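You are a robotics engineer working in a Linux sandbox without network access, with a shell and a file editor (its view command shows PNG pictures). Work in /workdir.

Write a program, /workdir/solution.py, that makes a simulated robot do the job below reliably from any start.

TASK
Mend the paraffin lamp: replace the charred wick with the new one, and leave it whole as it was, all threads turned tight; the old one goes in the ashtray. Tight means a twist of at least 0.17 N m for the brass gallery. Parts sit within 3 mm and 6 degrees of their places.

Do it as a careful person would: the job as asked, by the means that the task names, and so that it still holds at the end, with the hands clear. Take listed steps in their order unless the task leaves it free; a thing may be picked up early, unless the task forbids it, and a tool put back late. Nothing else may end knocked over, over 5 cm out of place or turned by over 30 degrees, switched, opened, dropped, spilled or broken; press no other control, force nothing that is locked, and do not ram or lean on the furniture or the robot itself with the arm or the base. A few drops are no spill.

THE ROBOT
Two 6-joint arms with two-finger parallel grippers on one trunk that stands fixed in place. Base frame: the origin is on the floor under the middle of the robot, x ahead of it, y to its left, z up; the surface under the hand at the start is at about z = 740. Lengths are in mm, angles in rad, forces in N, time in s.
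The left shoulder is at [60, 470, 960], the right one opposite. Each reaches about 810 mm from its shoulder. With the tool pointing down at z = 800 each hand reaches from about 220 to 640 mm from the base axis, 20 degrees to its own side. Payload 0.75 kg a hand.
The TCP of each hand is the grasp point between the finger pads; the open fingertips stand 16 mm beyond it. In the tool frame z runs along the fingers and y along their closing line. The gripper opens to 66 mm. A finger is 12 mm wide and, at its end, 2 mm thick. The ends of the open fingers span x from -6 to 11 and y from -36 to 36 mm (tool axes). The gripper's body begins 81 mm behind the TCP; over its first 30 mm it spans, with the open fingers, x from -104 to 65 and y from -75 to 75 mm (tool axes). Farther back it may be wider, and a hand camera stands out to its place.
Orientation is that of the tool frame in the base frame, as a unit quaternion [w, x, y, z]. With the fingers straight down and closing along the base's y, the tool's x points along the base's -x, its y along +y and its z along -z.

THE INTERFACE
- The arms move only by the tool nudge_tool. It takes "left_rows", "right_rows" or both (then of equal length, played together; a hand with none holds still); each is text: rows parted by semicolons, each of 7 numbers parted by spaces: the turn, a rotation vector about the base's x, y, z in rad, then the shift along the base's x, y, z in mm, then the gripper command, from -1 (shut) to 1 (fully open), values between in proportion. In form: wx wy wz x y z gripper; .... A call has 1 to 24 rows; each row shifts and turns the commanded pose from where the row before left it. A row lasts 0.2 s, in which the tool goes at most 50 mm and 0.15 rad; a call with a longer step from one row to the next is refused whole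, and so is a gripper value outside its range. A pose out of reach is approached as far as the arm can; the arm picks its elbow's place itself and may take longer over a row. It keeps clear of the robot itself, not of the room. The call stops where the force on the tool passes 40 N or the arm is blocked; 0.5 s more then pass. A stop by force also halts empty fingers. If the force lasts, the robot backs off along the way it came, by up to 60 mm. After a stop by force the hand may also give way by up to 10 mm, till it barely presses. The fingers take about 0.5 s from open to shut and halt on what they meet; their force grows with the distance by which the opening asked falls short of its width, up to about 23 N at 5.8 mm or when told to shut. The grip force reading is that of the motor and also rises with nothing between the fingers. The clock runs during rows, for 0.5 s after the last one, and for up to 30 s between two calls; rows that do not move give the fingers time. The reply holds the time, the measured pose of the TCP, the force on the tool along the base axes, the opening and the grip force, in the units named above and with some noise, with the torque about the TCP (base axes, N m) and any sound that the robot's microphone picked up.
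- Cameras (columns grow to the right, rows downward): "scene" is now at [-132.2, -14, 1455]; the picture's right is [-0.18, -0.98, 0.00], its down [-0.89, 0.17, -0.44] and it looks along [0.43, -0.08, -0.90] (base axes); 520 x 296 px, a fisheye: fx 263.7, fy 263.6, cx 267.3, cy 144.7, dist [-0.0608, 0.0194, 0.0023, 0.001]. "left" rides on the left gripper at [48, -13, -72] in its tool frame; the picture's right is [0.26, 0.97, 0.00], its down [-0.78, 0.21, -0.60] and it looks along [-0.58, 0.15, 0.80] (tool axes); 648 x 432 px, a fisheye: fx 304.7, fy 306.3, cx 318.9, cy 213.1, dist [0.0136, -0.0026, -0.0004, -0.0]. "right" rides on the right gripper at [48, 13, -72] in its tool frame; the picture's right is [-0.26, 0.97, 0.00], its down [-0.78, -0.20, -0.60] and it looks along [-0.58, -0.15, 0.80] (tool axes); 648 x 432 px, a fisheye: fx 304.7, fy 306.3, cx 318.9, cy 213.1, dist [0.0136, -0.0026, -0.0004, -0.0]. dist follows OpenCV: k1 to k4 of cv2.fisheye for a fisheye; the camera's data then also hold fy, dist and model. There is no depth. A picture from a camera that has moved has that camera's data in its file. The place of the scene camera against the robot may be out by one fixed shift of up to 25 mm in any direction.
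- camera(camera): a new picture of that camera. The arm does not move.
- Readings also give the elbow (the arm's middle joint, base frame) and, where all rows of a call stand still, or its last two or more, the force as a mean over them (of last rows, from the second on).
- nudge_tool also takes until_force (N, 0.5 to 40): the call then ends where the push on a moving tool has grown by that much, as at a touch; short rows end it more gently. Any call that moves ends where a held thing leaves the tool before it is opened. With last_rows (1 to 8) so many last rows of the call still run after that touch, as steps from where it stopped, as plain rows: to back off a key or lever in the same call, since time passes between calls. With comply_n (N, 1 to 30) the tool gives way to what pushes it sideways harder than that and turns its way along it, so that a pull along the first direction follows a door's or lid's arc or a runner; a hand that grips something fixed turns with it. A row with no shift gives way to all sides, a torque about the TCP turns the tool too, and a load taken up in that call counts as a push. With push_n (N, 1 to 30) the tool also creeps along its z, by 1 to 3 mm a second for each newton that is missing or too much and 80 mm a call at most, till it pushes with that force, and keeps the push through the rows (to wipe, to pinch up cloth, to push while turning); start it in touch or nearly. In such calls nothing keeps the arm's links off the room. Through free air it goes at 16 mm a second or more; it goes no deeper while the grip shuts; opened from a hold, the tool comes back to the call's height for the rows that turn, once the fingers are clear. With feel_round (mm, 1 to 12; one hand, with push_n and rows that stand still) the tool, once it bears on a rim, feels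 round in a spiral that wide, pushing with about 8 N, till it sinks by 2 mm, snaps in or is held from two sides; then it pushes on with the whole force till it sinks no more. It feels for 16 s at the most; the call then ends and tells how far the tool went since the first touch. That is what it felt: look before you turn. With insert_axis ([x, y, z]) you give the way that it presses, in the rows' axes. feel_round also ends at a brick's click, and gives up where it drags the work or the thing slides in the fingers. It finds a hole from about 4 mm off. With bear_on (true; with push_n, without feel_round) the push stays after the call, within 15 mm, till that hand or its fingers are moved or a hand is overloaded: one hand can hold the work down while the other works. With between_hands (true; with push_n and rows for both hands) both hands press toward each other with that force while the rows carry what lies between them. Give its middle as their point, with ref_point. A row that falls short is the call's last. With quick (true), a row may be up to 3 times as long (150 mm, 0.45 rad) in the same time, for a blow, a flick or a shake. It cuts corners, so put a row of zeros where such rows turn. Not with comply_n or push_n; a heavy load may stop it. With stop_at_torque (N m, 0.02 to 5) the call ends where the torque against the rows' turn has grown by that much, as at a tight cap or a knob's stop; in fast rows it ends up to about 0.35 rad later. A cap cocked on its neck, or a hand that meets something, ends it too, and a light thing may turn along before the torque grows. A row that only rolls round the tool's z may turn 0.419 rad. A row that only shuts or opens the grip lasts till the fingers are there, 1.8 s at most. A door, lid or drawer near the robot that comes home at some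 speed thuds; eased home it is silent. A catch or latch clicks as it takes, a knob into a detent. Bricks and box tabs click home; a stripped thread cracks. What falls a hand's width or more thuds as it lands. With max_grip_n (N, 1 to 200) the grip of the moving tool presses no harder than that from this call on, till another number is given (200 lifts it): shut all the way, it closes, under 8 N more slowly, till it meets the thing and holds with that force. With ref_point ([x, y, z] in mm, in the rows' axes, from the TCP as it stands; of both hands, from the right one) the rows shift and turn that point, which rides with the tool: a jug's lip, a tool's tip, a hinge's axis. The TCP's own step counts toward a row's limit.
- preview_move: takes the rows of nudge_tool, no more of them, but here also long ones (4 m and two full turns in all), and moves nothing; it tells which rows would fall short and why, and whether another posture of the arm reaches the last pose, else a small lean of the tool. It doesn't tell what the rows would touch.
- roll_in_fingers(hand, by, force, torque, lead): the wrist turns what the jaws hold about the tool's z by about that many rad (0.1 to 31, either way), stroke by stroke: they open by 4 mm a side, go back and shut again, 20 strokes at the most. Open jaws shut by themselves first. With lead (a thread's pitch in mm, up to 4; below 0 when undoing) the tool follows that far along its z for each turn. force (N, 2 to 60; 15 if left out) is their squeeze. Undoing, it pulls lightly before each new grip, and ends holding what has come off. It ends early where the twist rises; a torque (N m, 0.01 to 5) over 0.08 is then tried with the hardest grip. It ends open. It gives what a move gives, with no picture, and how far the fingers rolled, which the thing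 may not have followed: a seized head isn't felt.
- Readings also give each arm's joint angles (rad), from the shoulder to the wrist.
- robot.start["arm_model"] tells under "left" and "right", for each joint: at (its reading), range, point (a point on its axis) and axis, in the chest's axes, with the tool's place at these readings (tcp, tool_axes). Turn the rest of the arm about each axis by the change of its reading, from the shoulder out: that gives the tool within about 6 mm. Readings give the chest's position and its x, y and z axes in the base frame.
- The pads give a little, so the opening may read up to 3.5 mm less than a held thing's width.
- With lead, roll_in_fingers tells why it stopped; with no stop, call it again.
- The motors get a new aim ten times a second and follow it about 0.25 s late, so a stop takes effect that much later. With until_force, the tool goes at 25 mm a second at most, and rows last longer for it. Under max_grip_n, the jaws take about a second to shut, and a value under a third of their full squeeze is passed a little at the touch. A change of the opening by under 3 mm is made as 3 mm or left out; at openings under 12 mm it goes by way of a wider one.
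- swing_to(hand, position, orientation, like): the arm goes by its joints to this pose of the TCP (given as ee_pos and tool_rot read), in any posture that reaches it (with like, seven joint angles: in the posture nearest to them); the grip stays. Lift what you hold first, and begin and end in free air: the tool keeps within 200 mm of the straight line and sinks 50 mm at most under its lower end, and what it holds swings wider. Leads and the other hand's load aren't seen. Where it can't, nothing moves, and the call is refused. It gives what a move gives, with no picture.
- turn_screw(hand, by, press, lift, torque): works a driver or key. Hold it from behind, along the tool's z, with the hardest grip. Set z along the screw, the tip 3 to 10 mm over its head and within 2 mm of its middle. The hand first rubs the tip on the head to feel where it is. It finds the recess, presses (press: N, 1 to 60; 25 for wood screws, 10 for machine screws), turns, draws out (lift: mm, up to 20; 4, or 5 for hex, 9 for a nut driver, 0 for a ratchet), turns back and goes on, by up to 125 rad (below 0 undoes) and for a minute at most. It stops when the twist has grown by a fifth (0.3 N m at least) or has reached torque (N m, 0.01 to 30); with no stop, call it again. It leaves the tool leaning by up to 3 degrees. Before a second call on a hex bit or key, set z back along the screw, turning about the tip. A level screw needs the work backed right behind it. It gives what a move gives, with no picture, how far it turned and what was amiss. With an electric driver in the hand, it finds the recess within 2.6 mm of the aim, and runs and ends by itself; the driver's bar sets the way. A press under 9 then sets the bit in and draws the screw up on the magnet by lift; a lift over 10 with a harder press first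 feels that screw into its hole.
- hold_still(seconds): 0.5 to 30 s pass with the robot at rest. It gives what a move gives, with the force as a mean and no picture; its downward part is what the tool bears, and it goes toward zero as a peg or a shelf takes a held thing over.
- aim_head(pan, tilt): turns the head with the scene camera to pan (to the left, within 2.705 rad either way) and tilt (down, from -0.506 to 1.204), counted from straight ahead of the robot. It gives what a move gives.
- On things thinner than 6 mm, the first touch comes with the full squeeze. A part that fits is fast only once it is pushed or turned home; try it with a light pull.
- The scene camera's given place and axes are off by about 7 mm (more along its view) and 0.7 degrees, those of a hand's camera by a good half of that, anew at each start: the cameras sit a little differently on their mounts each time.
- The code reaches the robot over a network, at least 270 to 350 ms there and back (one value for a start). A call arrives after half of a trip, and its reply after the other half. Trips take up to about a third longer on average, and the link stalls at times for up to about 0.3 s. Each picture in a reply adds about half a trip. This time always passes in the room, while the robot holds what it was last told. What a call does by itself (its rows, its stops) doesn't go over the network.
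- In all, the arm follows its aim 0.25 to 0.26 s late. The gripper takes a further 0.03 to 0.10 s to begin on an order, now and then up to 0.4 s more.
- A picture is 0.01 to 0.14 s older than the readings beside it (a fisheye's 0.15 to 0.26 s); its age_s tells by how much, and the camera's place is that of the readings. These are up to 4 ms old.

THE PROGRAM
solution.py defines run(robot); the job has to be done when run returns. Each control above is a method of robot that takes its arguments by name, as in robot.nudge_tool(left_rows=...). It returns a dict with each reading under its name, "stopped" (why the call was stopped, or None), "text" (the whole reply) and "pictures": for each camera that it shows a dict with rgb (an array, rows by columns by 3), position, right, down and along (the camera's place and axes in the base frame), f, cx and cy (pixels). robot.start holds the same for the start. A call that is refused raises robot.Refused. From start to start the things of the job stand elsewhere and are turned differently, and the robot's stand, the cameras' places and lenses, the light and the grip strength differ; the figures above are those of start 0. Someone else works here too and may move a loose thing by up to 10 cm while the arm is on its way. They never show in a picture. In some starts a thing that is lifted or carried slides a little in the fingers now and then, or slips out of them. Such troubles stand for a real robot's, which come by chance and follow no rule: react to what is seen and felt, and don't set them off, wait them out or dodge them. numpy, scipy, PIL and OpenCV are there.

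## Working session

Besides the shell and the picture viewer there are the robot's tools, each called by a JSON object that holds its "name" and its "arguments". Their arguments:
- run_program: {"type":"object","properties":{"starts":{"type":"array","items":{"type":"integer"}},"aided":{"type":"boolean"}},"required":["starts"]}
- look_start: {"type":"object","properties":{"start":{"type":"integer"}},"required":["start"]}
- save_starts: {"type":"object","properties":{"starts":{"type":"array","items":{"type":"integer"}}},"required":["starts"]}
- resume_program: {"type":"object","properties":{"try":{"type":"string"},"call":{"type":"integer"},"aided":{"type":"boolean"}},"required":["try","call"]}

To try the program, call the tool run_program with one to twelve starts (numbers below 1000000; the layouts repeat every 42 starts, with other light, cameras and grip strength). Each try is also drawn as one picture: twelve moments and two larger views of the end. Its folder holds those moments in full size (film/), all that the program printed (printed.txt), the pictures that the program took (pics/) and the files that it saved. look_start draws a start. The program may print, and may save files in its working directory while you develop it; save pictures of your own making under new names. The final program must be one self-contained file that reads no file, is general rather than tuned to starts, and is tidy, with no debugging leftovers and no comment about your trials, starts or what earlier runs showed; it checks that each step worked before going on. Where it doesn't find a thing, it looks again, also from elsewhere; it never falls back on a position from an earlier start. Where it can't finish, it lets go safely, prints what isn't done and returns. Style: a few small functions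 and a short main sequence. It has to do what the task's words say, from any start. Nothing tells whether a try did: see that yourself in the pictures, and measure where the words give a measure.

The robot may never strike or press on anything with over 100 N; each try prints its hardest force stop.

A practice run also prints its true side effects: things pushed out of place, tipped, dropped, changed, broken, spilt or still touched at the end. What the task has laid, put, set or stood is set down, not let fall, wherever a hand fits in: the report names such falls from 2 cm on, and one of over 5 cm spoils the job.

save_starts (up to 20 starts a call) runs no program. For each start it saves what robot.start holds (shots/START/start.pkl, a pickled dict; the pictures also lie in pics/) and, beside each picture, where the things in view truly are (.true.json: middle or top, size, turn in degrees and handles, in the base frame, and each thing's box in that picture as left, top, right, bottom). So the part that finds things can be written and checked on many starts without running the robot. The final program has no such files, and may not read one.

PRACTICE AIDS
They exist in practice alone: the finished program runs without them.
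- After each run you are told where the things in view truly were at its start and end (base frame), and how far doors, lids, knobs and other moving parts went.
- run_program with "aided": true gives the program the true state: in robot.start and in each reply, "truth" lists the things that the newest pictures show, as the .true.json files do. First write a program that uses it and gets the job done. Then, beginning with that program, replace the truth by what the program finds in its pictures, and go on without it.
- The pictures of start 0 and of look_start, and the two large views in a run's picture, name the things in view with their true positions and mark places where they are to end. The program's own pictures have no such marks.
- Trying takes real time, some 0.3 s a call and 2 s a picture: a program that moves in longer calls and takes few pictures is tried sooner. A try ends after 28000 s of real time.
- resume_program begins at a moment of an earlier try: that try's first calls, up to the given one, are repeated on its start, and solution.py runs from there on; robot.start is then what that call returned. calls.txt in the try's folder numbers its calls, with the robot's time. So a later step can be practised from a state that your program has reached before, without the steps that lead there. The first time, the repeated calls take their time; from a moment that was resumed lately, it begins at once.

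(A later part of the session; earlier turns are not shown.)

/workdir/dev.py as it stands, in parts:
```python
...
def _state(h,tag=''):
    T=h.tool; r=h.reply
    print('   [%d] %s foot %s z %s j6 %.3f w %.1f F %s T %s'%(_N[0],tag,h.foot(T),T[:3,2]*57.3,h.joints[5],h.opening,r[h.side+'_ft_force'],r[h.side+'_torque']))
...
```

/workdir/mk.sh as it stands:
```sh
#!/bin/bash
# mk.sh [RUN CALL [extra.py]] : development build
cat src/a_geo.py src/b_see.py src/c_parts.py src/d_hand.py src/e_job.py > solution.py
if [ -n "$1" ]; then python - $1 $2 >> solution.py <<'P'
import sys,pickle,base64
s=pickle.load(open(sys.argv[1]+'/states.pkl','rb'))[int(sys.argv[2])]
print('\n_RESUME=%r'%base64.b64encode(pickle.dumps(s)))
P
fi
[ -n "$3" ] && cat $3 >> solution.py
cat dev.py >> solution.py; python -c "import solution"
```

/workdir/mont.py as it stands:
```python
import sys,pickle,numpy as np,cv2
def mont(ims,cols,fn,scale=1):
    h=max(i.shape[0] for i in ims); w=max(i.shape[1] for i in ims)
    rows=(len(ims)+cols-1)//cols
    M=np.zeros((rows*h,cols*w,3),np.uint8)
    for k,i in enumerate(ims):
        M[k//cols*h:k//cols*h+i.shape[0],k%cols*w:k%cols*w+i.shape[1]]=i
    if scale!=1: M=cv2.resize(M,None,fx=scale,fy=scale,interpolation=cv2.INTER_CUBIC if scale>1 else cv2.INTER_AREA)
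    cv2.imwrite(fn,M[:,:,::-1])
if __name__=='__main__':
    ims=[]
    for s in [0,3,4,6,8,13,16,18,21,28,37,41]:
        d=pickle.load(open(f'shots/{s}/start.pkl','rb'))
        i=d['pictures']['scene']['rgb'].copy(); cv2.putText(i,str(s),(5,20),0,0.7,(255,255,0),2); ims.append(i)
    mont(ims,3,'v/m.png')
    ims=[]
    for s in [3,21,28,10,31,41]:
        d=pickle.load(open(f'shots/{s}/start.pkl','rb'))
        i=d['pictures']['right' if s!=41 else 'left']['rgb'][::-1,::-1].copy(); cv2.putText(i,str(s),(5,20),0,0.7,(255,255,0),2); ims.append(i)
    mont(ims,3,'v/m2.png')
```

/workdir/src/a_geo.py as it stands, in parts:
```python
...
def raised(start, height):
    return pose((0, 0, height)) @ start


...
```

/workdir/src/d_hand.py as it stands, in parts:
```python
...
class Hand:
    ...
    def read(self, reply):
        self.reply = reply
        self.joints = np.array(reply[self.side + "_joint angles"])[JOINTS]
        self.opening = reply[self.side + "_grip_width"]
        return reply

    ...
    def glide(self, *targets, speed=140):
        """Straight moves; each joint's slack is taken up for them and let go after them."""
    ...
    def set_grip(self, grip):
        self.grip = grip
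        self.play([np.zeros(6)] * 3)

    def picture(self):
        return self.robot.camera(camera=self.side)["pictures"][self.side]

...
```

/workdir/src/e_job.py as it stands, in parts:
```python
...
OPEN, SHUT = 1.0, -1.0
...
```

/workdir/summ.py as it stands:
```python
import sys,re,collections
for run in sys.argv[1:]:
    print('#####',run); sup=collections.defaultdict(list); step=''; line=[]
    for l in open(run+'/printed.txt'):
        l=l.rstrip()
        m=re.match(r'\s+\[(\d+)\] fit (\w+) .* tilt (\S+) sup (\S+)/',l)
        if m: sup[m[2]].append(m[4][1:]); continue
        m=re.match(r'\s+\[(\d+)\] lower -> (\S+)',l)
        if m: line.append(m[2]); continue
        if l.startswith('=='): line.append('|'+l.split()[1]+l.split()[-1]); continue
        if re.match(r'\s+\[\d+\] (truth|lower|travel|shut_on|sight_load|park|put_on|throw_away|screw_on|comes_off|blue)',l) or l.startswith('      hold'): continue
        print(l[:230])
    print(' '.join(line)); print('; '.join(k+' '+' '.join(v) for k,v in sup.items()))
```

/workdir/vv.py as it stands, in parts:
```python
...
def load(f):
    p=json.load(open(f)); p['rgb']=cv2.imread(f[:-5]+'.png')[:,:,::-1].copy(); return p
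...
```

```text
      [380] truth opal shade [421.0, 228.0, 958.0] yaw -93.0 tilt 1 foot 927.0
      [380] lower [-0.1 -0.6 41.9] 0.0 [1.4, -0.6, 4.1]
      [381] truth opal shade [421.0, 228.0, 952.0] yaw -93.0 tilt 1 foot 921.0
      [381] lower [-0.1 -0.7 36. ] 0.0 [1.4, -0.8, 3.8]
      [382] truth opal shade [420.0, 229.0, 946.0] yaw -93.0 tilt 1 foot 915.0
      [382] lower [-1.4  0.2 29. ] 0.0 [1.4, -0.4, 3.2]
      [383] truth opal shade [420.0, 228.0, 945.0] yaw -93.0 tilt 1 foot 914.0
      [383] lower [-0.8 -0.2 28.8] 1.5 [1.3, -0.2, 3.6]
      [384] truth opal shade [420.0, 228.0, 939.0] yaw -93.0 tilt 1 foot 908.0
      [384] lower [-0.2 -0.7 23.6] 0.0 [1.1, -1.4, 3.7]
      [385] truth opal shade [420.0, 228.0, 933.0] yaw -93.0 tilt 1 foot 902.0
      [385] lower [-0.4 -0.6 16.6] 0.0 [0.5, -1.9, 3.2]
      [386] truth opal shade [420.0, 228.0, 927.0] yaw -93.0 tilt 1 foot 896.0
      [386] lower [-1.4  0.  10. ] 0.0 [1.5, -0.7, 2.9]
      [387] truth opal shade [420.0, 228.0, 921.0] yaw -93.0 tilt 1 foot 890.0
      [387] lower [-1.2 -0.7  4.1] 0.0 [0.9, 0.3, 2.9]
      [388] truth opal shade [421.0, 228.0, 918.0] yaw -93.0 tilt 1 foot 887.0
      [388] lower [ 0.5 -0.8  1.8] 0.0 [2.4, 0.2, 3.4]
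      [389] truth opal shade [421.0, 228.0, 916.0] yaw -93.0 tilt 1 foot 885.0
      [389] lower [-0.2 -0.4 -0.2] 0.0 [1.6, -1.1, 3.8]
      [390] truth opal shade [421.0, 228.0, 915.0] yaw -93.0 tilt 1 foot 884.0
      [390] lower [ 0.2 -0.7 -1.7] 0.0 [1.4, -0.3, 5.8]
      [391] lower [ 1.  -1.2 -1.5] 2.0 [2.6, -1.9, 8.3]
   [393] lower -> -1.5 foot [418.4 226.4 884.6] z [ 13.6  -8.5 -55. ] j6 -0.054 w 44.9 F [-2.9, 2.6, -0.6] T [-0.17, 0.01, -0.09]
      [394] truth opal shade [421.0, 228.0, 915.0] yaw -92.0 tilt 0 foot 885.0
   [396] fit SHADE at [418.6 226.1 883.9] d=[ 0.9 -1.2 -2.3] tilt 0.2 sup 0.69/0.59 n 511 (0.4s)
   [396] put_on foot [420.5 225.9 968.6] z [ 13.8  -8.1 -55. ] j6 -0.051 w 65.8 F [5.0, -3.6, 0.6] T [0.07, 0.02, -0.04]
real time 749 cpu 38 sim 613

start 28: the program ran to its end; ended at 420 s after 239 calls; force stops 0; side effects: none; picture: runs/024_start28/film.png
truly, at the start (base frame, mm): glass chimney middle [420.0, 30.0, 903.0], turned -90.0 degrees; opal shade middle [420.0, 30.0, 915.0], turned -90.0 degrees; brass gallery middle [420.0, 30.0, 843.0], turned -90.0 degrees; dish top [330.0, -230.0, 753.0], turned -90.0 degrees; lamp font middle [420.0, 30.0, 795.0], turned -90.0 degrees; ashtray middle [330.0, -230.0, 758.0], turned -90.0 degrees; lamp board middle [400.0, 30.0, 756.0], turned -90.0 degrees; lamp leaflet middle [715.0, -63.0, 873.0], turned -103.0 degrees
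truly, at the end (base frame, mm): wick middle [516.0, 3.0, 769.0], turned -143.0 degrees; burner cone middle [475.0, 196.0, 762.0], turned -71.0 degrees; glass chimney middle [491.0, 365.0, 804.0], turned -53.0 degrees; opal shade middle [330.0, 354.0, 779.0], turned -59.0 degrees; brass gallery middle [325.0, 216.0, 767.0], turned 50.0 degrees; charred wick middle [320.0, -247.0, 773.0], turned -128.0 degrees; dish top [330.0, -230.0, 753.0], turned -90.0 degrees; ashtray middle [330.0, -230.0, 758.0], turned -90.0 degrees
328.9 -233.   749. ]
      [220] truth charred wick [314.0, -248.0, 813.0] yaw -126.0 tilt 0 foot 792.0
      [221] truth charred wick [320.0, -249.0, 810.0] yaw -127.0 tilt 0 foot 789.0
   [221] travel foot [ 316.8 -246.   792.4] z [ 12.   10.1 -55.1] j6 0.026 w 23.0 F [-0.3, -0.5, -1.8] T [0.1, -0.08, 0.05]
      [222] truth charred wick [321.0, -248.0, 803.0] yaw -127.0 tilt 0 foot 783.0
      [222] lower [ 2.4  0.3 33.2] 0.0 [1.1, -0.5, 3.3]
      [223] truth charred wick [320.0, -248.0, 795.0] yaw -128.0 tilt 1 foot 774.0
      [223] lower [ 0.7  0.8 24.2] 0.0 [-0.1, 1.4, 3.7]
      [224] truth charred wick [319.0, -249.0, 785.0] yaw -128.0 tilt 1 foot 765.0
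      [224] lower [-0.8 -0.7 14.7] 0.0 [1.0, 1.6, 4.0]
      [225] truth charred wick [319.0, -248.0, 776.0] yaw -128.0 tilt 1 foot 756.0
      [225] lower [0.3 0.1 6.6] 0.0 [1.0, -0.7, 4.0]
      [226] truth charred wick [320.0, -248.0, 774.0] yaw -128.0 tilt 1 foot 753.0
      [226] lower [0.8 0.4 3. ] 0.0 [-1.0, -0.1, 8.4]
      [227] truth charred wick [320.0, -248.0, 773.0] yaw -128.0 tilt 1 foot 753.0
      [227] lower [1.3 0.8 3. ] 1.8 [-0.2, -0.2, 13.2]
      [229] truth charred wick [320.0, -248.0, 774.0] yaw -128.0 tilt 1 foot 753.0
   [229] lower -> 3.0 foot [ 315.7 -244.2  756.3] z [ 11.8  10.6 -55.1] j6 0.019 w 23.0 F [-2.5, -1.2, 1.0] T [0.02, -0.16, 0.01]
      [230] truth charred wick [320.0, -247.0, 773.0] yaw -128.0 tilt 0 foot 753.0
   [232] fit WICK at [ 315.1 -245.3  755.9] d=[-0.6 -1.1 -0.4] tilt 0.2 sup 0.71/0.00 n 163 (0.1s)
   [232] throw_away foot [ 317.3 -242.9  821.7] z [ 11.8  10.7 -55. ] j6 0.019 w 65.5 F [3.5, 5.0, -0.8] T [-0.09, 0.08, -0.05]
== [232] t=404 step 8 transfer new wick
the left hand can't get at [510.   5. 749.]
the right hand can't get at [510.   5. 749.]
the left hand can't get at [510.   5. 749.]
the right hand can't get at [510.   5. 749.]
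the left hand can't get at [510.   5. 749.]
the right hand can't get at [510.   5. 749.]
the left hand can't get at [510.   5. 749.]
Traceback (most recent call last):
  File "solution.py", line 1136, in run
    try: _run(r)
         ~~~~^^^
  File "solution.py", line 1035, in run
    job.transfer(part, job.put_on)
    ~~~~~~~~~~~~^^^^^^^^^^^^^^^^^^
  File "solution.py", line 1117, in g
    try: f(j,*a)
         ~^^^^^^
  File "solution.py", line 1024, in transfer
    raise Trouble(f"the {part.name} isn't where it belongs")
<run_path>.Trouble: the new wick isn't where it belongs
CRASH
real time 500 cpu 43 sim 420

start 41: the program ran to its end; ended at 513 s after 300 calls; force stops 0; side effects: none; picture: runs/024_start41/film.png
truly, at the start (base frame, mm): wick middle [370.0, 125.0, 769.0], turned 82.0 degrees; glass chimney middle [420.0, 230.0, 903.0], turned -90.0 degrees; opal shade middle [420.0, 230.0, 915.0], turned -90.0 degrees; brass gallery middle [420.0, 230.0, 843.0], turned -90.0 degrees; dish top [330.0, -30.0, 753.0], turned -90.0 degrees; lamp font middle [420.0, 230.0, 795.0], turned -90.0 degrees; lamp board middle [400.0, 230.0, 756.0], turned -90.0 degrees; lamp leaflet middle [714.0, 258.0, 873.0], turned -94.0 degrees
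truly, at the end (base frame, mm): burner cone middle [419.0, 228.0, 858.0], turned -88.0 degrees; glass chimney middle [495.0, 561.0, 804.0], turned -44.0 degrees; opal shade middle [335.0, 553.0, 779.0], turned -40.0 degrees; brass gallery middle [328.0, 414.0, 767.0], turned 64.0 degrees; charred wick middle [324.0, -18.0, 773.0], turned -117.0 degrees; dish top [330.0, -30.0, 753.0], turned -90.0 degrees; ashtray middle [330.0, -30.0, 758.0], turned -90.0 degrees; lamp font middle [420.0, 230.0, 795.0], turned -90.0 degrees; lamp board middle [400.0, 230.0, 756.0], turned -90.0 degrees
3.3] z [  0.1   0.7 -57.3] j6 0.070 w 66.1 F [-5.2, -8.1, -1.9] T [0.07, -0.03, -0.03]
   [280] fit CONE at [477.8 271.1 748.2] d=[ 79.9 139.9  -0.4] tilt 0.1 sup 0.36/0.34 n 95 (0.6s)
   [281] travel foot [358.3 -76.1 916.7] z [  0.   -0.4 -57.3] j6 0.072 w 66.1 F [10.5, 13.4, 0.9] T [-0.04, 0.12, 0.02]
   [282] fit CONE at [303.2  -7.3 748.5] d=[-94.8  11.4   0. ] tilt 0.1 sup 0.24/0.23 n 164 (0.6s)
   [283] travel foot [286.4  32.9 925. ] z [  0.1   0.4 -57.3] j6 0.077 w 66.1 F [-6.4, -13.2, -2.5] T [-0.07, 0.08, 0.04]
   [284] fit CONE at [342.1 412.8 747.7] d=[-55.9 131.6  -0.8] tilt 0.1 sup 0.39/0.36 n 77 (0.5s)
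   [285] travel foot [253.3  58.3 913.6] z [ -0.   -0.2 -57.3] j6 0.065 w 66.1 F [4.6, 13.1, 2.8] T [-0.09, 0.12, -0.01]
   [286] fit CONE at [614.9 419.9 749. ] d=[216.9 -61.3   0.4] tilt 0.1 sup 0.36/0.33 n 60 (0.5s)
the cone isn't to be found
   [288] MISHAP t=494
   [291] travel foot [229.   -7.5 916.6] z [ -0.4  -0.2 -57.3] j6 0.073 w 66.1 F [5.6, 14.9, 1.1] T [0.08, 0.02, 0.03]
   [292] fit CONE at [314.2   4.8 749.2] d=[ 61.  -53.5   0.2] tilt 0.0 sup 0.28/0.27 n 147 (0.6s)
   [293] travel foot [331.7  16.6 922. ] z [  0.    0.3 -57.3] j6 0.073 w 66.1 F [0.5, 2.2, 1.5] T [-0.05, 0.09, 0.02]
   [294] fit CONE at [472.6 267.6 748.8] d=[ 74.6 136.4   0.3] tilt 0.1 sup 0.35/0.33 n 96 (0.6s)
   [295] travel foot [358.7 -75.9 915.2] z [ -0.2  -0.8 -57.3] j6 0.072 w 66.1 F [1.4, 2.0, -2.5] T [0.11, -0.02, 0.0]
   [296] fit CONE at [303.2  -6.4 748.3] d=[-94.7  12.4  -0.2] tilt 0.2 sup 0.28/0.25 n 163 (0.6s)
   [297] travel foot [291.1  31.8 924.5] z [  0.1   0.6 -57.3] j6 0.070 w 66.1 F [-7.7, -18.5, -3.0] T [-0.04, 0.11, 0.06]
   [298] fit CONE at [346.5 465.2 747.9] d=[-51.4 184.   -0.7] tilt 0.0 sup 0.40/0.36 n 71 (0.5s)
   [299] travel foot [246.8  58.8 917.2] z [  0.2   0.2 -57.3] j6 0.072 w 66.1 F [-5.2, -11.0, -2.8] T [-0.15, 0.0, -0.04]
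   [300] fit CONE at [603.2 406.  748.6] d=[205.2 -75.2   0.1] tilt 0.0 sup 0.39/0.37 n 62 (0.5s)
the cone isn't to be found
Traceback (most recent call last):
  File "solution.py", line 1136, in run
    try: _run(r)
         ~~~~^^^
  File "solution.py", line 1035, in run
    job.transfer(part, job.put_on)
    ~~~~~~~~~~~~^^^^^^^^^^^^^^^^^^
  File "solution.py", line 1117, in g
    try: f(j,*a)
         ~^^^^^^
  File "solution.py", line 1024, in transfer
    raise Trouble(f"the {part.name} isn't where it belongs")
<run_path>.Trouble: the cone isn't where it belongs
CRASH
real time 584 cpu 51 sim 512
```

```bash
cd /workdir && python summ.py runs/024_start{7,37,38,41} | cut -c1-330 | grep -v "^  File\|^    \+[~tjr]\|Traceback"
```

```text
##### runs/024_start7
cal left off [ 0.9  0.3 -0.5 -2.3  2.3  2.3] mount [-2.1 -6.3 -4.2 -0.1  0.3 -0.3] lamp [462.5  79.4 748.6] n 4 cost 4.4
the left hand can't get at [490. -40. 748.]
cal right off [-0.1 -0.6  0.9  0.3  1.7  0.3] mount [-0.3  0.9 -2.1  0.3  0.   0.1] lamp [461.9  76.8 745.4] n 4 cost 8.9
the right hand can't get at [462.  81. 854.]
the right hand can't reach [323. 117. 935.]
   [209] MISHAP t=364
the right hand can't get at [462.  81. 854.]
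the right hand can't reach [322. 117. 934.]
   [236] MISHAP t=398
the right hand can't get at [462.  81. 854.]
the right hand can't reach [322. 118. 936.]
<run_path>.Trouble: the new wick isn't where it belongs
CRASH
real time 528 cpu 40 sim 430
|[0]get_ready |[14]shade -0.2 0.9 |[41]chimney 0.6 2.1 |[68]gallery -0.3 1.3 |[110]cone -0.1 1.3 |[136]find_wick_and_ashtray |[140]wick -1.5 -1.6 |[174]wick -0.4 7.6 -2.5 7.0 -0.2 7.9
LAMP .69 .79 .75 .73 .72 .67; Fingers .91 .89; SHADE .73 .71; WITH_GALLERY .50 .68; CHIMNEY .52 .54; GALLERY .58 .66 .64; WITH_CONE .62 .60; CONE .64 .71; WICK .60 .67 .71 .67 .67 .66 .62 .62 .63 .63 .63 .63 .59 .63 .66 .60; WITH_WICK .62; FONT .64 .59 .70 .61
##### runs/024_start37
cal left off [ 1.9  0.1  0.1 -4.8 -2.1  2.6] mount [-4.3  1.5  2.6 -0.3 -0.   0.2] lamp [525.1 131.3 749.3] n 4 cost 5.1
the left hand can't get at [525. 130. 883.]
the left hand can't reach [387.  11. 995.]
   [266] MISHAP t=437
the left hand can't get at [525. 130. 883.]
the left hand can't reach [386.  11. 995.]
   [298] MISHAP t=479
the left hand can't get at [525. 130. 883.]
the left hand can't reach [387.   9. 995.]
   [332] MISHAP t=523
the left hand can't get at [525. 130. 883.]
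<run_path>.Trouble: the gallery isn't where it belongs
CRASH
real time 633 cpu 40 sim 553
|[0]get_ready |[14]shade 0.3 -1.1 |[42]chimney -0.0 -0.0 |[69]gallery 0.2 1.9 |[113]cone -0.3 0.5 |[140]find_wick_and_ashtray |[144]wick 0.6 2.1 |[171]wick -0.1 -0.3 |[207]cone -0.4 -0.7 |[235]gallery 0.3 2.2 0.5 2.9 -0.3 3.2 -0.1
LAMP .67 .77 .78 .77 .76 .70; Fingers .94; SHADE .75 .76; WITH_GALLERY .51 .75; CHIMNEY .57 .64; GALLERY .63 .68 .67 .66 .72 .68 .57 .64 .74 .70 .62 .62 .74 .66 .59 .04 .72 .68; WITH_CONE .74 .68; CONE .67 .74 .73 .61 .63; WICK .73 .65 .68 .75 .74 .62; WITH_WICK .69 .70; FONT .72
##### runs/024_start38
cal left off [ 0.3  0.2 -0.3 -0.6  2.1 -0.5] mount [ 4.2  2.7  1.1 -0.3  0.3 -0.1] lamp [364.1 179.3 748.1] n 4 cost 6.0
the left hand can't get at [384.  75. 748.]
cal right off [ 0.7 -0.3 -0.1 -2.  -0.4  0.8] mount [-0.9 -2.7 -1.2 -0.2 -0.1  0.1] lamp [371.  176.8 747.6] n 4 cost 4.3
the right hand can't get at [364. 181. 853.]
the right hand can't reach [461.  16. 933.]
   [210] MISHAP t=366
the right hand can't get at [364. 181. 853.]
the right hand can't reach [463.  19. 933.]
   [240] MISHAP t=405
the right hand can't get at [364. 181. 853.]
the right hand can't reach [464.  20. 932.]
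<run_path>.Trouble: the new wick isn't where it belongs
CRASH
real time 541 cpu 40 sim 440
|[0]get_ready |[14]shade -0.3 0.2 |[41]chimney -0.2 1.2 |[67]gallery -0.5 1.7 |[110]cone 0.2 0.5 |[136]find_wick_and_ashtray |[140]wick -0.4 -1.6 |[172]wick -1.0 5.7 -0.7 4.8 0.2 5.4
LAMP .70 .66 .67 .62 .58 .63; Fingers .86 .92; SHADE .67 .64; WITH_GALLERY .45 .55; CHIMNEY .47 .54; GALLERY .40 .49 .56; WITH_CONE .54 .55; CONE .55 .64; WICK .51 .57 .65 .73 .68 .76 .78 .72 .78 .76 .75 .72 .73 .72 .76; WITH_WICK .53; FONT .74 .75 .77 .73
##### runs/024_start41
cal left off [-2.   0.1 -0.2  3.8 -1.   1. ] mount [-2.3 -3.  -5.1  0.1 -0.3 -0.6] lamp [427.9 231.2 748.5] n 4 cost 5.1
the cone doesn't sit right
   [237] MISHAP t=390
the cone isn't to be found
   [257] MISHAP t=427
the left hand can't get at [493. 258. 749.]
cal right off [ 0.4  0.6 -1.1 -1.2  0.7 -4.2] mount [ 3.3 -1.  -2.  -0.  -0.1  0.3] lamp [420.8 232.1 747.9] n 4 cost 9.2
the right hand can't get at [493. 258. 749.]
the right hand can't reach [ 346.   68. 1006.]
   [274] MISHAP t=471
the cone isn't to be found
   [288] MISHAP t=494
the cone isn't to be found
<run_path>.Trouble: the cone isn't where it belongs
CRASH
real time 584 cpu 51 sim 512
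|[0]get_ready |[14]shade 0.0 0.7 |[41]chimney 0.5 1.8 |[66]gallery 0.0 0.6 |[113]cone -0.8 -0.2 |[140]find_wick_and_ashtray |[144]wick -0.7 0.4 |[174]wick 1.2 -0.9 |[206]cone -1.7 5.7
LAMP .70 .79 .76 .76 .71 .71; Fingers .92 .91; SHADE .76 .76; WITH_GALLERY .48 .71; CHIMNEY .55 .59; GALLERY .47 .68 .66; WITH_CONE .69 .70; CONE .66 .75 .73 .62 .41 .42 .41 .36 .46 .18 .22 .51 .35 .28 .35 .34 .36 .43 .27 .36 .24 .39 .36 .28 .35 .28 .40 .39; WICK .58 .66 .69 .65 .76 .65; WITH_WICK .64 .61 .63 .64 .62 .63; FONT .
```

```bash
cd /workdir && awk '/step 9 transfer cone/,/MISHAP/' runs/024_start41/printed.txt | cut -c1-200 | grep -v "travel foot" | tail -52; cat fits.py
```

```text
== [206] t=346 step 9 transfer cone
   [208] fit CONE at [482.  395.6 749.4] d=[-0.8 -1.   1.1] tilt 0.6 sup 0.73/0.00 n 299 (0.2s)
      [209] lower [ 1.4 -0.9 32.8] 0.0 [1.9, -0.8, 3.2]
      [210] lower [ 0.9 -0.8 24.3] 0.0 [2.2, 0.0, 3.6]
      [211] lower [ 0.3 -0.7 14.6] 0.0 [2.3, -0.4, 2.9]
      [212] lower [-1.4  0.4  5.8] 0.0 [0.2, -0.1, 3.3]
      [213] lower [0.3 0.1 2.3] 0.0 [3.1, -0.2, 3.7]
      [214] lower [0.4 0.1 1.3] 0.0 [1.6, -1.0, 3.4]
      [215] lower [-1.1  0.3 -1.7] 0.0 [1.4, -2.2, 3.5]
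   [216] lower -> -1.7 foot [479.8 395.6 755.1] z [  5.3  -0.9 -57. ] j6 -0.005 w 66.1 F [-2.7, 0.4, 0.5] T [0.06, 0.04, 0.08]
      [217] truth burner cone [477.0, 392.0, 763.0] yaw -67.0 tilt 0 foot 749.0
   [217] shut_on foot [481.  395.4 755.6] z [  5.5  -0.9 -57. ] j6 -0.005 w 31.3 F [0.2, 0.8, 0.1] T [0.0, 0.13, 0.03]
      [218] truth burner cone [478.0, 392.0, 792.0] yaw -67.0 tilt 0 foot 779.0
      [219] truth burner cone [423.0, 231.0, 889.0] yaw -90.0 tilt 1 foot 875.0
   [220] fit CONE at [430.9 231.9 874.9] d=[ 1.7 -0.8  0.9] tilt 1.3 sup 0.62/0.00 n 313 (0.2s)
   [220] sight_load foot [430.9 231.9 874.9] z [  4.1  -2.7 -57.1] j6 -0.023 w 31.3 F [-0.6, -0.6, -1.3] T [0.03, -0.12, 0.0]
      hold [ 1.7  0.3 22.2] [ -4.   -1.  -57.2]
   [220] fit WITH_WICK at [427.3 230.4 749. ] d=[-0.2 -0.7 -0.4] tilt 0.3 sup 0.61/0.00 n 371 (0.5s)
      [221] truth burner cone [424.0, 229.0, 889.0] yaw -90.0 tilt 0 foot 875.0
      [221] lower [ 4.  -0.2 34.8] 0.0 [1.7, -1.4, 3.7]
      [222] truth burner cone [422.0, 229.0, 887.0] yaw -90.0 tilt 1 foot 873.0
      [222] lower [ 2.5 -0.3 32.6] 0.0 [-0.8, 0.5, 1.5]
      [223] truth burner cone [422.0, 230.0, 885.0] yaw -90.0 tilt 1 foot 871.0
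      [223] lower [ 2.   1.1 29.8] 0.0 [1.9, -0.3, 3.5]
      [224] truth burner cone [421.0, 230.0, 883.0] yaw -90.0 tilt 1 foot 869.0
      [224] lower [ 1.6  0.7 28.9] 0.0 [0.6, -0.6, 2.7]
      [225] truth burner cone [420.0, 230.0, 882.0] yaw -89.0 tilt 1 foot 868.0
      [225] lower [ 0.5  0.9 27.1] 0.0 [1.2, 0.1, 4.1]
      [226] truth burner cone [420.0, 228.0, 877.0] yaw -89.0 tilt 1 foot 863.0
      [226] lower [ 0.  -1.5 22.3] 0.0 [1.2, -1.5, 3.5]
      [227] truth burner cone [420.0, 229.0, 874.0] yaw -89.0 tilt 1 foot 860.0
      [227] lower [ 0.  -0.8 19.8] 0.0 [0.6, -1.7, 2.9]
      [228] truth burner cone [420.0, 229.0, 868.0] yaw -89.0 tilt 1 foot 854.0
      [228] lower [-0.6  0.2 13.4] 0.0 [1.4, -1.6, 3.8]
      [229] truth burner cone [420.0, 229.0, 861.0] yaw -89.0 tilt 1 foot 847.0
      [229] lower [ 0.5 -0.5  6.7] 0.0 [3.0, -0.3, 3.9]
      [230] truth wick [421.0, 230.0, 841.0] yaw 78.0 tilt 2 foot 820.0
      [230] truth burner cone [421.0, 229.0, 861.0] yaw -89.0 tilt 1 foot 847.0
      [230] lower [ 0.8 -0.2  5.7] 3.0 [1.2, -1.0, 9.5]
      [231] truth wick [421.0, 229.0, 841.0] yaw 78.0 tilt 2 foot 820.0
      [232] truth wick [421.0, 229.0, 841.0] yaw 78.0 tilt 1 foot 820.0
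   [232] lower -> 5.7 foot [428.1 230.2 846.7] z [  3.3  -3.1 -57.1] j6 -0.021 w 31.3 F [-2.0, 1.6, 1.3] T [-0.04, -0.24, 0.0]
      [233] truth wick [421.0, 230.0, 840.0] yaw 78.0 tilt 0 foot 820.0
      [233] truth burner cone [419.0, 228.0, 858.0] yaw -88.0 tilt 11 foot 840.0
   [235] fit CONE at [429.3 226.8 836.9] d=[ 2.  -3.6 -4.1] tilt 1.1 sup 0.41/0.40 n 274 (0.2s)
   [235] fit CONE at [428.5 230.5 842.4] d=[1.1 0.1 1.4] tilt 0.3 sup 0.42/0.37 n 283 (0.3s)
the cone doesn't sit right
   [237] MISHAP t=390
import sys,pickle,cv2,numpy as np
from mont import mont
S=pickle.load(open(sys.argv[1]+'/shots.pkl','rb')); sel=sys.argv[2] if len(sys.argv)>2 else ''
if ':' in sel: a,b=map(int,sel.split(':')); S=[s for s in S if a<=int(s[0].split()[0])<=b]
elif sel: S=[s for s in S if any(x in s[0] for x in sel.split(','))]
mont([cv2.imdecode(b,1)[:,:,::-1] for t,b in S][:18],min(6,len(S)),'v/a.png',float(sys.argv[3]) if len(sys.argv)>3 else .8); print(len(S))
```

```bash
cd /workdir && cat t19.py; python - <<'E'
import pickle,numpy as np
s=pickle.load(open('shots/0/start.pkl','rb'))
np.set_printoptions(precision=3,suppress=True,linewidth=150)
m=s['arm_model']['left']
for k in m: print(k,np.array(m[k]))
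E
```

```text
import json,pickle,os,numpy as np,time
for f in ('a_geo','b_see','c_parts','d_hand','e_job'): exec(open(f'src/{f}.py').read())
np.set_printoptions(precision=0,suppress=True)
class R: pass
for s in range(42):
    T={}
    for c in ['scene','left','right']:
        for t in json.load(open(f'shots/{s}/pics/000_{c}.true.json'))['things']: T[t['name']]=t
    r=R(); r.start=pickle.load(open(f'shots/{s}/start.pkl','rb')); j=Job(r)
    if not all(k in T for k in ('wick','ashtray','lamp font')): print(s,'missing'); continue
    P=lambda n: np.array([*T[n]['centre'][:2],749.])
    j.site=P('lamp font'); j.set_lamp(pose(j.site)); j.new_wick.place=pose(P('wick')); j.ashtray=P('ashtray'); out=[]
    def st(p,pt,holds=None,rise=50):
        H=holds or p.holds()
        try: t,h=j.stance(H,pt,rise)
        except Trouble as e: out.append(j.hand.side+' '+p.name[:4]+' FAIL'); return None
        b=np.arctan2(-t[0,1],t[1,1])-j.hand.bearing(pt)
        out.append('%s %.0f/%.1f'%(p.name[:4],np.degrees(np.arccos(-t[2,2])),b)); return h
    def swap(): j.hand,j.other=j.other,j.hand
    for p in reversed(j.covers):
        h=st(p,p.place[:3,3]); j.stack.remove(p); p.place=None; st(p,j.site+(0,0,j.top()+12),[h],10); st(p,j.site+p.spot,[h],10); p.place=pose(j.site+p.spot); out[-3:]=[o for o in out[-3:] if 'FAIL' in o or '0.0' not in o]
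    h=st(j.old_wick,j.ashtray_floor(),None,65)
    if h is None:
        j.hand.hold=j.old_wick.holds()[0]; sp=j.relay_spot(j.old_wick); out.append(sp-j.site); swap(); h=st(j.old_wick,sp); st(j.old_wick,j.ashtray_floor()+(0,0,45),[h],10); swap()
    j.stack=[]; j.old_wick.place=pose(j.ashtray_floor())
    if st(j.new_wick,P('wick')) is None:
        swap(); h=st(j.new_wick,P('wick')); j.new_wick.place=None
        if st(j.new_wick,j.site+(0,0,104),[h],10) is None:
            j.hand.hold=h; t=time.time(); out.append(j.relay_spot(j.new_wick)-j.site); out.append(time.time()-t)
    print(s,j.site[:2],P('wick')[:2]-j.site[:2],j.ashtray[:2]-j.site[:2],out)
at [ 0.857 -0.01   0.     1.423  0.001  1.749  0.853]
range [[-3.054  3.054]
 [-1.815  1.222]
 [ 0.     0.   ]
 [ 0.035  3.107]
 [-3.054  3.054]
 [-1.833  2.199]
 [-3.054  3.054]]
point [[ 60.  470.  -48. ]
 [ 60.  470.    0. ]
 [ 60.  470.    0. ]
 [ 97.  427.2 300.6]
 [226.3 277.9 332.1]
 [291.  203.3 347.8]
 [289.5 204.8 243.1]]
axis [[ 0.     0.    -1.   ]
 [ 0.756  0.655  0.   ]
 [ 0.     0.     0.   ]
 [ 0.756  0.655  0.   ]
 [-0.646  0.747 -0.158]
 [ 0.756  0.654 -0.001]
 [ 0.014 -0.014  1.   ]]
slides [False False False False False False False]
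tcp [288.2 206.1 148.1]
tool_axes [[-1.     0.003  0.013]
 [ 0.004  1.     0.014]
 [-0.013  0.014 -1.   ]]
```

```bash
cd /workdir && python summ.py runs/024_start{16,26,13,30,18,4,28,29} | cut -c1-260 | grep -v "^  File\|^    \+[~tjr]\|Traceback\|^LAMP"; grep -h "hold \[" runs/024_start{13,30,18}/printed.txt | tr -s ' ' | tr '\n' ';'
```

```text
##### runs/024_start16
cal left off [ 0.9  0.2 -0.3 -2.1  1.  -0.1] mount [-6.5 -0.2  8.2 -0.  -0.5 -0.1] lamp [466.8  79.7 749. ] n 4 cost 3.4
the left hand can't get at [500. -52. 747.]
the left hand can't reach [ 339. -108.  995.]
   [170] MISHAP t=302
the left hand can't get at [502. -54. 748.]
cal right off [ 0.3 -0.5  0.5 -0.9 -2.1  1.2] mount [-1.5  3.5 -1.6  0.1  0.  -0.2] lamp [473.7  77.7 747.5] n 4 cost 6.0
the right hand can't get at [467.  81. 854.]
the cone stuck 7 mm over its seat
the gallery stuck 15 mm over its seat
   twists turned 12.4 0.13 0.14 0.17 0.18 0.21 0.16 0.15 0.11 0.19 0.18 0.17 0.15 0.14 0.17 0.15 0.16 0.15 0.16 0.16 0.17 0.17 0.19 0.17 0.31 0.37
real time 896 cpu 52 sim 760
|[0]get_ready |[14]shade -0.1 0.4 |[40]chimney 0.3 1.0 |[68]gallery 0.5 1.6 |[110]cone -0.7 1.8 |[134]find_wick_and_ashtray |[138]wick -0.1 -1.0 |[168]wick -2.2 6.3 -0.5 -0.1 |[245]cone -1.1 7.2 0.1 |[289]gallery -0.3 15.2 -0.4 0.0 |[395]chimney -0.4 -0.9 |[43
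##### runs/024_start26
cal left off [ 0.6  0.3 -0.2 -1.6  0.1  1.6] mount [-1.2 -3.7 -6.1  0.2 -0.4 -0.4] lamp [419.5  29.8 748.3] n 4 cost 4.9
the left hand can't get at [ 431. -150.  797.]
cal right off [-0.1  0.3 -0.7  0.2 -0.9 -1. ] mount [-6.9 -2.1  0.4 -0.2  0.4  0.5] lamp [422.9  29.6 747.1] n 4 cost 6.4
   twists turned 12.5 0.13 0.18 0.14 0.16 0.15 0.14 0.14 0.17 0.12 0.15 0.16 0.22 0.16 0.15 0.18 0.19 0.14 0.18 0.19 0.17 0.10 0.19 0.19 0.29 0.35 0.47
real time 864 cpu 48 sim 737
|[0]get_ready |[14]shade 0.4 -0.5 |[42]chimney -1.1 0.0 |[70]gallery -1.9 1.0 |[115]cone -0.2 -0.2 |[142]find_wick_and_ashtray |[146]wick -0.3 -0.5 -1.3 3.0 |[216]wick 0.2 0.3 |[249]cone 0.5 -1.1 |[281]gallery -1.2 0.7 0.2 |[367]chimney 0.3 -1.4 |[399]shade -1
##### runs/024_start13
cal left off [-0.7  0.1 -0.3  1.7  0.7  3.9] mount [ 2.7 -2.6 -2.7 -0.1 -0.2 -0.2] lamp [469.8  78.4 748.6] n 4 cost 3.5
the fingers met something on their way to the new wick
   [180] MISHAP t=314
   twists turned 12.5 0.18 0.17 0.11 0.17 0.13 0.19 0.15 0.14 0.19 0.16 0.17 0.12 0.16 0.14 0.13 0.11 0.15 0.14 0.16 0.20 0.15 0.12 0.19 0.24 0.34 0.42
real time 787 cpu 39 sim 653
|[0]get_ready |[14]shade 0.2 0.2 |[40]chimney 0.5 1.5 |[67]gallery -0.4 2.2 |[109]cone -0.5 0.3 |[137]find_wick_and_ashtray |[141]wick -1.6 -1.5 |[170]wick 22.2 -1.1 1.1 |[215]cone -0.7 -1.1 |[245]gallery -0.6 1.3 -1.0 |[337]chimney 0.6 -0.8 |[373]shade -0.3 -
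##### runs/024_start30
cal left off [ 0.8  0.  -0.1 -1.8 -1.8 -2.2] mount [ 2.8 -1.7  1.5 -0.4  0.  -0.2] lamp [476.6 180.3 748.4] n 4 cost 3.6
   twists turned 12.6 0.23 0.22 0.22 0.23 0.12 0.15 0.22 0.15 0.18 0.20 0.20 0.13 0.17 0.22 0.22 0.16 0.17 0.18 0.18 0.18 0.26 0.22 0.17 0.21 0.31 0.36 0.43
real time 748 cpu 38 sim 617
|[0]get_ready |[14]shade 0.6 0.7 |[40]chimney 0.4 2.0 |[68]gallery -0.0 2.1 |[111]cone 0.7 1.2 |[137]find_wick_and_ashtray |[141]wick -1.3 1.4 |[169]wick -0.4 0.6 |[204]cone -0.9 5.9 |[234]gallery -0.5 0.1 0.2 |[324]chimney 0.7 -1.1 |[356]shade 0.4 -1.1
##### runs/024_start18
cal left off [ 1.7  0.3 -0.3 -3.3  0.7  3.4] mount [ 0.4 -4.1 -1.6 -0.3  0.3 -0.2] lamp [416.3 227.8 748.9] n 4 cost 4.6
   twists turned 12.5 0.14 0.21 0.20 0.24 0.19 0.16 0.19 0.14 0.13 0.20 0.20 0.22 0.17 0.19 0.15 0.14 0.10 0.17 0.20 0.23 0.26 0.15 0.17 0.28 0.30 0.25 0.30 0.46
real time 749 cpu 38 sim 613
|[0]get_ready |[14]shade 0.2 -1.9 |[41]chimney -1.1 -0.6 |[69]gallery -0.0 0.0 |[112]cone 0.6 -0.6 |[139]find_wick_and_ashtray |[143]wick -0.4 -0.4 |[172]wick -0.3 0.1 |[204]cone 0.3 -1.2 |[234]gallery 0.1 0.3 0.8 |[320]chimney -0.8 -1.7 |[353]shade -0.7 -1.5
##### runs/024_start4
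cal left off [-0.4 -0.  -0.3  1.1  2.1  2.1] mount [ 2.8  1.  -9.1  0.  -0.3 -0.1] lamp [464.9  78.7 749.2] n 4 cost 3.0
the left hand can't get at [561. 102. 749.]
cal right off [ 0.6 -0.   0.1 -1.6  0.2 -1.4] mount [-2.7  1.5 -0.2 -0.3  0.2  0.1] lamp [465.5  78.9 747.2] n 4 cost 5.6
the right hand can't get at [561. 102. 749.]
the left hand can't get at [561. 102. 749.]
the right hand can't get at [561. 102. 749.]
the left hand can't get at [561. 102. 749.]
the right hand can't get at [561. 102. 749.]
the left hand can't get at [561. 102. 749.]
<run_path>.Trouble: the new wick isn't where it belongs
CRASH
real time 475 cpu 37 sim 366
|[0]get_ready |[14]shade -2.1 0.9 |[40]chimney -0.8 3.0 |[66]gallery 0.1 1.6 |[114]cone -0.6 1.7 |[144]find_wick_and_ashtray |[148]wick 0.7 -1.8 |[179]wick
##### runs/024_start28
cal left off [ 1.1  0.2 -0.2 -2.7  1.5  1.2] mount [-7.   2.9  6.1 -0.6  0.4 -0. ] lamp [414.9  31.  749. ] n 4 cost 4.8
the lamp isn't to be seen where it stood
   [49] MISHAP t=104
the lamp isn't to be seen where it stood
   [56] MISHAP t=112
the left hand can't get at [ 318. -213.  798.]
cal right off [-0.4 -0.   0.1  1.1  1.1 -0.7] mount [ 2.3 -0.9 -2.7  0.3 -0.2  0.4] lamp [416.   30.5 746.3] n 4 cost 6.5
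the left hand can't get at [510.   5. 749.]
the right hand can't get at [510.   5. 749.]
the left hand can't get at [510.   5. 749.]
the right hand can't get at [510.   5. 749.]
the left hand can't get at [510.   5. 749.]
the right hand can't get at [510.   5. 749.]
the left hand can't get at [510.   5. 749.]
<run_path>.Trouble: the new wick isn't where it belongs
CRASH
real time 500 cpu 43 sim 420
|[0]get_ready |[14]shade -0.8 -0.1 |[43]chimney -1.6 -0.4 |[83]gallery -3.2 1.2 |[127]cone -0.8 0.6 |[154]find_wick_and_ashtray |[164]wick -1.3 0.1 -1.2 3.0 |[232]wick
##### runs/024_start29
cal left off [-1.   0.1 -0.3  2.4  0.5 -0.5] mount [-3.5  0.4  3.  -0.2 -0.2  0.1] lamp [471.   78.1 747.8] n 4 cost 1.7
the left hand can't get at [494. -52. 748.]
the left hand can't reach [ 336. -123.  995.]
   [178] MISHAP t=306
the left hand can't get at [494. -52. 748.]
cal right off [ 1.2 -0.8  1.3 -3.3 -2.9 -0.5] mount [-1.3 -4.3  2.   0.4 -0.3  0.1] lamp [473.6  76.2 747.4] n 4 cost 10.0
the right hand can't get at [471.  81. 853.]
the right hand can't reach [331. 114. 895.]
   [219] MISHAP t=384
the right hand can't get at [471.  81. 853.]
the right hand can't reach [329. 114. 930.]
<run_path>.Trouble: the new wick isn't where it belongs
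CRASH
real time 504 cpu 41 sim 420
|[0]get_ready |[14]shade -1.6 1.7 |[41]chimney 0.6 3.0 |[68]gallery -0.5 0.7 |[113]cone 0.0 0.9 |[142]find_wick_and_ashtray |[146]wick -0.1 -2.3 |[176]wick 0.4 6.9 -0.3 6.5
 hold [14.8 0.1 61.5] [-14.9 -0. -55.3]; hold [ 17.5 0.8 104.7] [ -9.9 -0.5 -56.4]; hold [-0.6 -0.1 37.1] [ -2.2 -0.2 -57.3]; hold [-0.8 0.2 37.3] [ -2.1 -0.5 -57.3]; hold [ 0.8 -0. 23.4] [ -6. 0.8 -57. ]; hold [16.7 0.9 39.5] [-34.2 -0.6 -46. ]; hold [11.9 0. 35.9] [-24.4 0.5 -51.9]; hold [ 4.1 0.3 23.5] [ -5.2 -0.4 -57.1]; hold [-1.3 0. 34. ] [ -0. -0.3 -57.3]; hold [ 21. -0.2 103.2] [-10.3 0.1 -56.4]; hold [14.2 0.4 61.6] [-15.1 -0.4 -55.3]; hold [14.2 0.5 61.5] [-15.1 -0.5 -55.3]; hold [15.8 0.3 62.4] [-15.6 -0.3 -55.1]; hold [ 19.1 -0.9 101.3] [ -9.8 0.5 -56.5]; hold [ 0. -0.6 35.2] [ -1.4 1.2 -57.3]; hold [-0.1 -0.3 36.7] [ -0.4 0.7 -57.3]; hold [ 3.1 0. 23.7] [ -5.5 -0.3 -57. ]; hold [ 7.6 0.5 40.3] [-15.2 -0. -55.3]; hold [13.3 0.6 37. ] [-23.2 -1. -52.4]; hold [ 3.4 0.1 22.1] [ -4.7 -0.1 -57.1]; hold [ 0. 0.1 33.4] [ 0.1 -0.5 -57.3]; hold [ 19.6 1.4 103.4] [ -9.6 -0.9 -56.5]; hold [14.6 -0.4 60.7] [-15.5 0.5 -55.2]; hold [14.5 -0.3 60.6] [-15.5 0.3 -55.2]; hold [15.2 0.4 61. ] [-15.6 -0.3 -55.1]; hold [ 18. 0.1 101.6] [-10.2 -0.1 -56.4]; hold [-0.1 -0.2 35.4] [ -0.1 0.4 -57.3]; hold [-0.4 0. 35.3] [ 0.4 0.1 -57.3]; hold [ 2.4 -0. 23.6] [ -5.8 -0.1 -57. ]; hold [ 7.7 0.8 42.1] [-15. -0.4 -55.3]; hold [ 6.5 0.5 39.5] [-14. -0.6 -55.6]; hold [ 4.8 0.3 24.3] [ -6.5 -0.2 -56.9]; hold [-0.5 -0. 35. ] [ 0.1 0. -57.3]; hold [ 14.6 -0.3 102.3] [ -9.3 0.1 -56.5]; hold [ 14.7 -0.3 102.2] [ -9.3 0.1 -56.5]; hold [16.4 -0. 60.3] [-15.5 0.1 -55.2]; hold [16.4 0. 60.3] [-15.5 -0. -55.2];
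```

```bash
cd /workdir && python - <<'E'
import pickle
print(sorted(pickle.load(open('runs/024_start41/states.pkl','rb'))))
print(sorted(pickle.load(open('runs/024_start16/states.pkl','rb'))))
E
cat > x3.py <<'E'
def _instead(j):
    h=j.hand; _state(h,'before')
    r=h.read(j.robot.nudge_tool(left_rows="0 0 0 0 0 0 -1;0 0 0 0 0 0 -1",push_n=5,feel_round=3,insert_axis=[0,0,-1])); print(r['text']); _state(h,'after')
    h.read(j.robot.hold_still(seconds=1)); _state(h,'still')
    h.set_grip(OPEN); _state(h,'open'); h.picture()
    h.glide(raised(h.tool,30)); _state(h,'up'); h.picture()
E
./mk.sh runs/024_start41 218 x3.py
awk '/step 8 transfer new wick/,/MISHAP/' runs/024_start13/printed.txt | cut -c1-200 | tail -22; grep -n "truth lamp font" runs/024_start13/printed.txt | head -20; awk '/step 3 transfer chimney/,/shut_on/' runs/024_start28/printed.txt | grep -v "truth\|lower" | cut -c1-200
```

```text
[0, 14, 27, 41, 53, 66, 99, 113, 126, 140, 144, 156, 174, 188, 206, 218]
[0, 14, 26, 40, 54, 68, 97, 110, 120, 134, 138, 150, 168, 199, 226, 245, 257, 271, 289, 305, 322, 344, 395, 408, 430, 443]
== [170] t=297 step 8 transfer new wick
   [172] travel foot [459.  -28.2 805.3] z [ 24.2   0.3 -51.9] j6 1.059 w 66.0 F [14.0, -22.6, -3.6] T [0.1, 0.14, -0.06]
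   [173] fit WICK at [459.3 -28.5 747.3] d=[ 1.5  1.7 -1.1] tilt 0.6 sup 0.68/0.00 n 185 (0.2s)
      [174] lower [-0.8 -0.1 28.8] 0.0 [7.8, -13.5, 0.1]
      [175] lower [-0.7 -0.5 23.7] 0.0 [5.4, -10.0, 0.6]
      [176] lower [ 0.2 -1.6 22.2] 7.5 [2.2, -2.7, 2.8]
   [178] lower -> 22.2 foot [459.4 -29.1 795.6] z [ 24.6  -0.4 -51.7] j6 1.086 w 66.0 F [-9.3, 16.0, 0.1] T [-0.13, -0.03, 0.06]
the fingers met something on their way to the new wick
   [180] MISHAP t=314
7:      [1] truth lamp font [470.0, 80.0, 795.0] yaw -90.0 tilt 0 foot 749.0
114:      [82] truth lamp font [470.0, 81.0, 795.0] yaw -89.0 tilt 0 foot 749.0
121:      [86] truth lamp font [469.0, 84.0, 795.0] yaw -85.0 tilt 0 foot 749.0
124:      [87] truth lamp font [469.0, 84.0, 795.0] yaw -84.0 tilt 0 foot 749.0
126:      [89] truth lamp font [468.0, 84.0, 795.0] yaw -84.0 tilt 0 foot 749.0
130:      [90] truth lamp font [469.0, 85.0, 795.0] yaw -84.0 tilt 0 foot 749.0
139:      [95] truth lamp font [469.0, 84.0, 795.0] yaw -84.0 tilt 0 foot 749.0
435:      [304] truth lamp font [469.0, 84.0, 795.0] yaw -85.0 tilt 0 foot 749.0
== [43] t=90 step 3 transfer chimney
   [46] travel foot [413.2  30.6 979.3] z [  6.5  -7.9 -56.4] j6 -0.019 w 65.5 F [-1.8, 2.1, -2.9] T [-0.04, -0.12, 0.04]
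   [47] fit WITH_GALLERY at [414.9  31.2 750.9] d=[ 1.4 -0.6  1.4] tilt 0.3 sup 0.42/0.35 n 280 (0.3s)
   [47] fit WITH_GALLERY at [415.1  30.7 749.7] d=[ 1.7 -1.1  0.1] tilt 1.2 sup 0.38/0.26 n 272 (0.7s)
the lamp isn't to be seen where it stood
   [49] MISHAP t=104
   [52] fit CHIMNEY at [413.9  32.1 848.9] d=[0.5 0.4 0.3] tilt 0.2 sup 0.63/0.00 n 364 (0.3s)
   [53] travel foot [415.6  32.3 981.5] z [  6.6  -7.9 -56.4] j6 -0.021 w 65.5 F [6.3, -8.4, 4.0] T [0.17, 0.05, -0.06]
   [54] fit WITH_GALLERY at [413.9  31.5 751.6] d=[ 0.4 -0.3  2. ] tilt 0.4 sup 0.40/0.36 n 270 (0.3s)
   [54] fit WITH_GALLERY at [414.3  31.3 750.8] d=[ 0.8 -0.5  1.2] tilt 0.1 sup 0.35/0.23 n 268 (0.7s)
the lamp isn't to be seen where it stood
   [56] MISHAP t=112
   [59] fit CHIMNEY at [414.2  32.7 849.2] d=[0.8 0.9 0.6] tilt 0.2 sup 0.64/0.00 n 372 (0.3s)
   [59] travel foot [414.8  33.2 981.3] z [  6.4  -7.7 -56.4] j6 -0.021 w 65.5 F [-1.6, 2.4, -2.9] T [-0.03, -0.1, -0.03]
   [60] fit WITH_GALLERY at [413.7  32.  751.7] d=[0.2 0.2 2.2] tilt 0.5 sup 0.43/0.39 n 278 (0.3s)
   [68] shut_on foot [414.2  32.2 938.5] z [  6.5  -7.9 -56.4] j6 -0.021 w 32.4 F [7.2, -9.7, 1.8] T [0.07, 0.14, -0.03]
```

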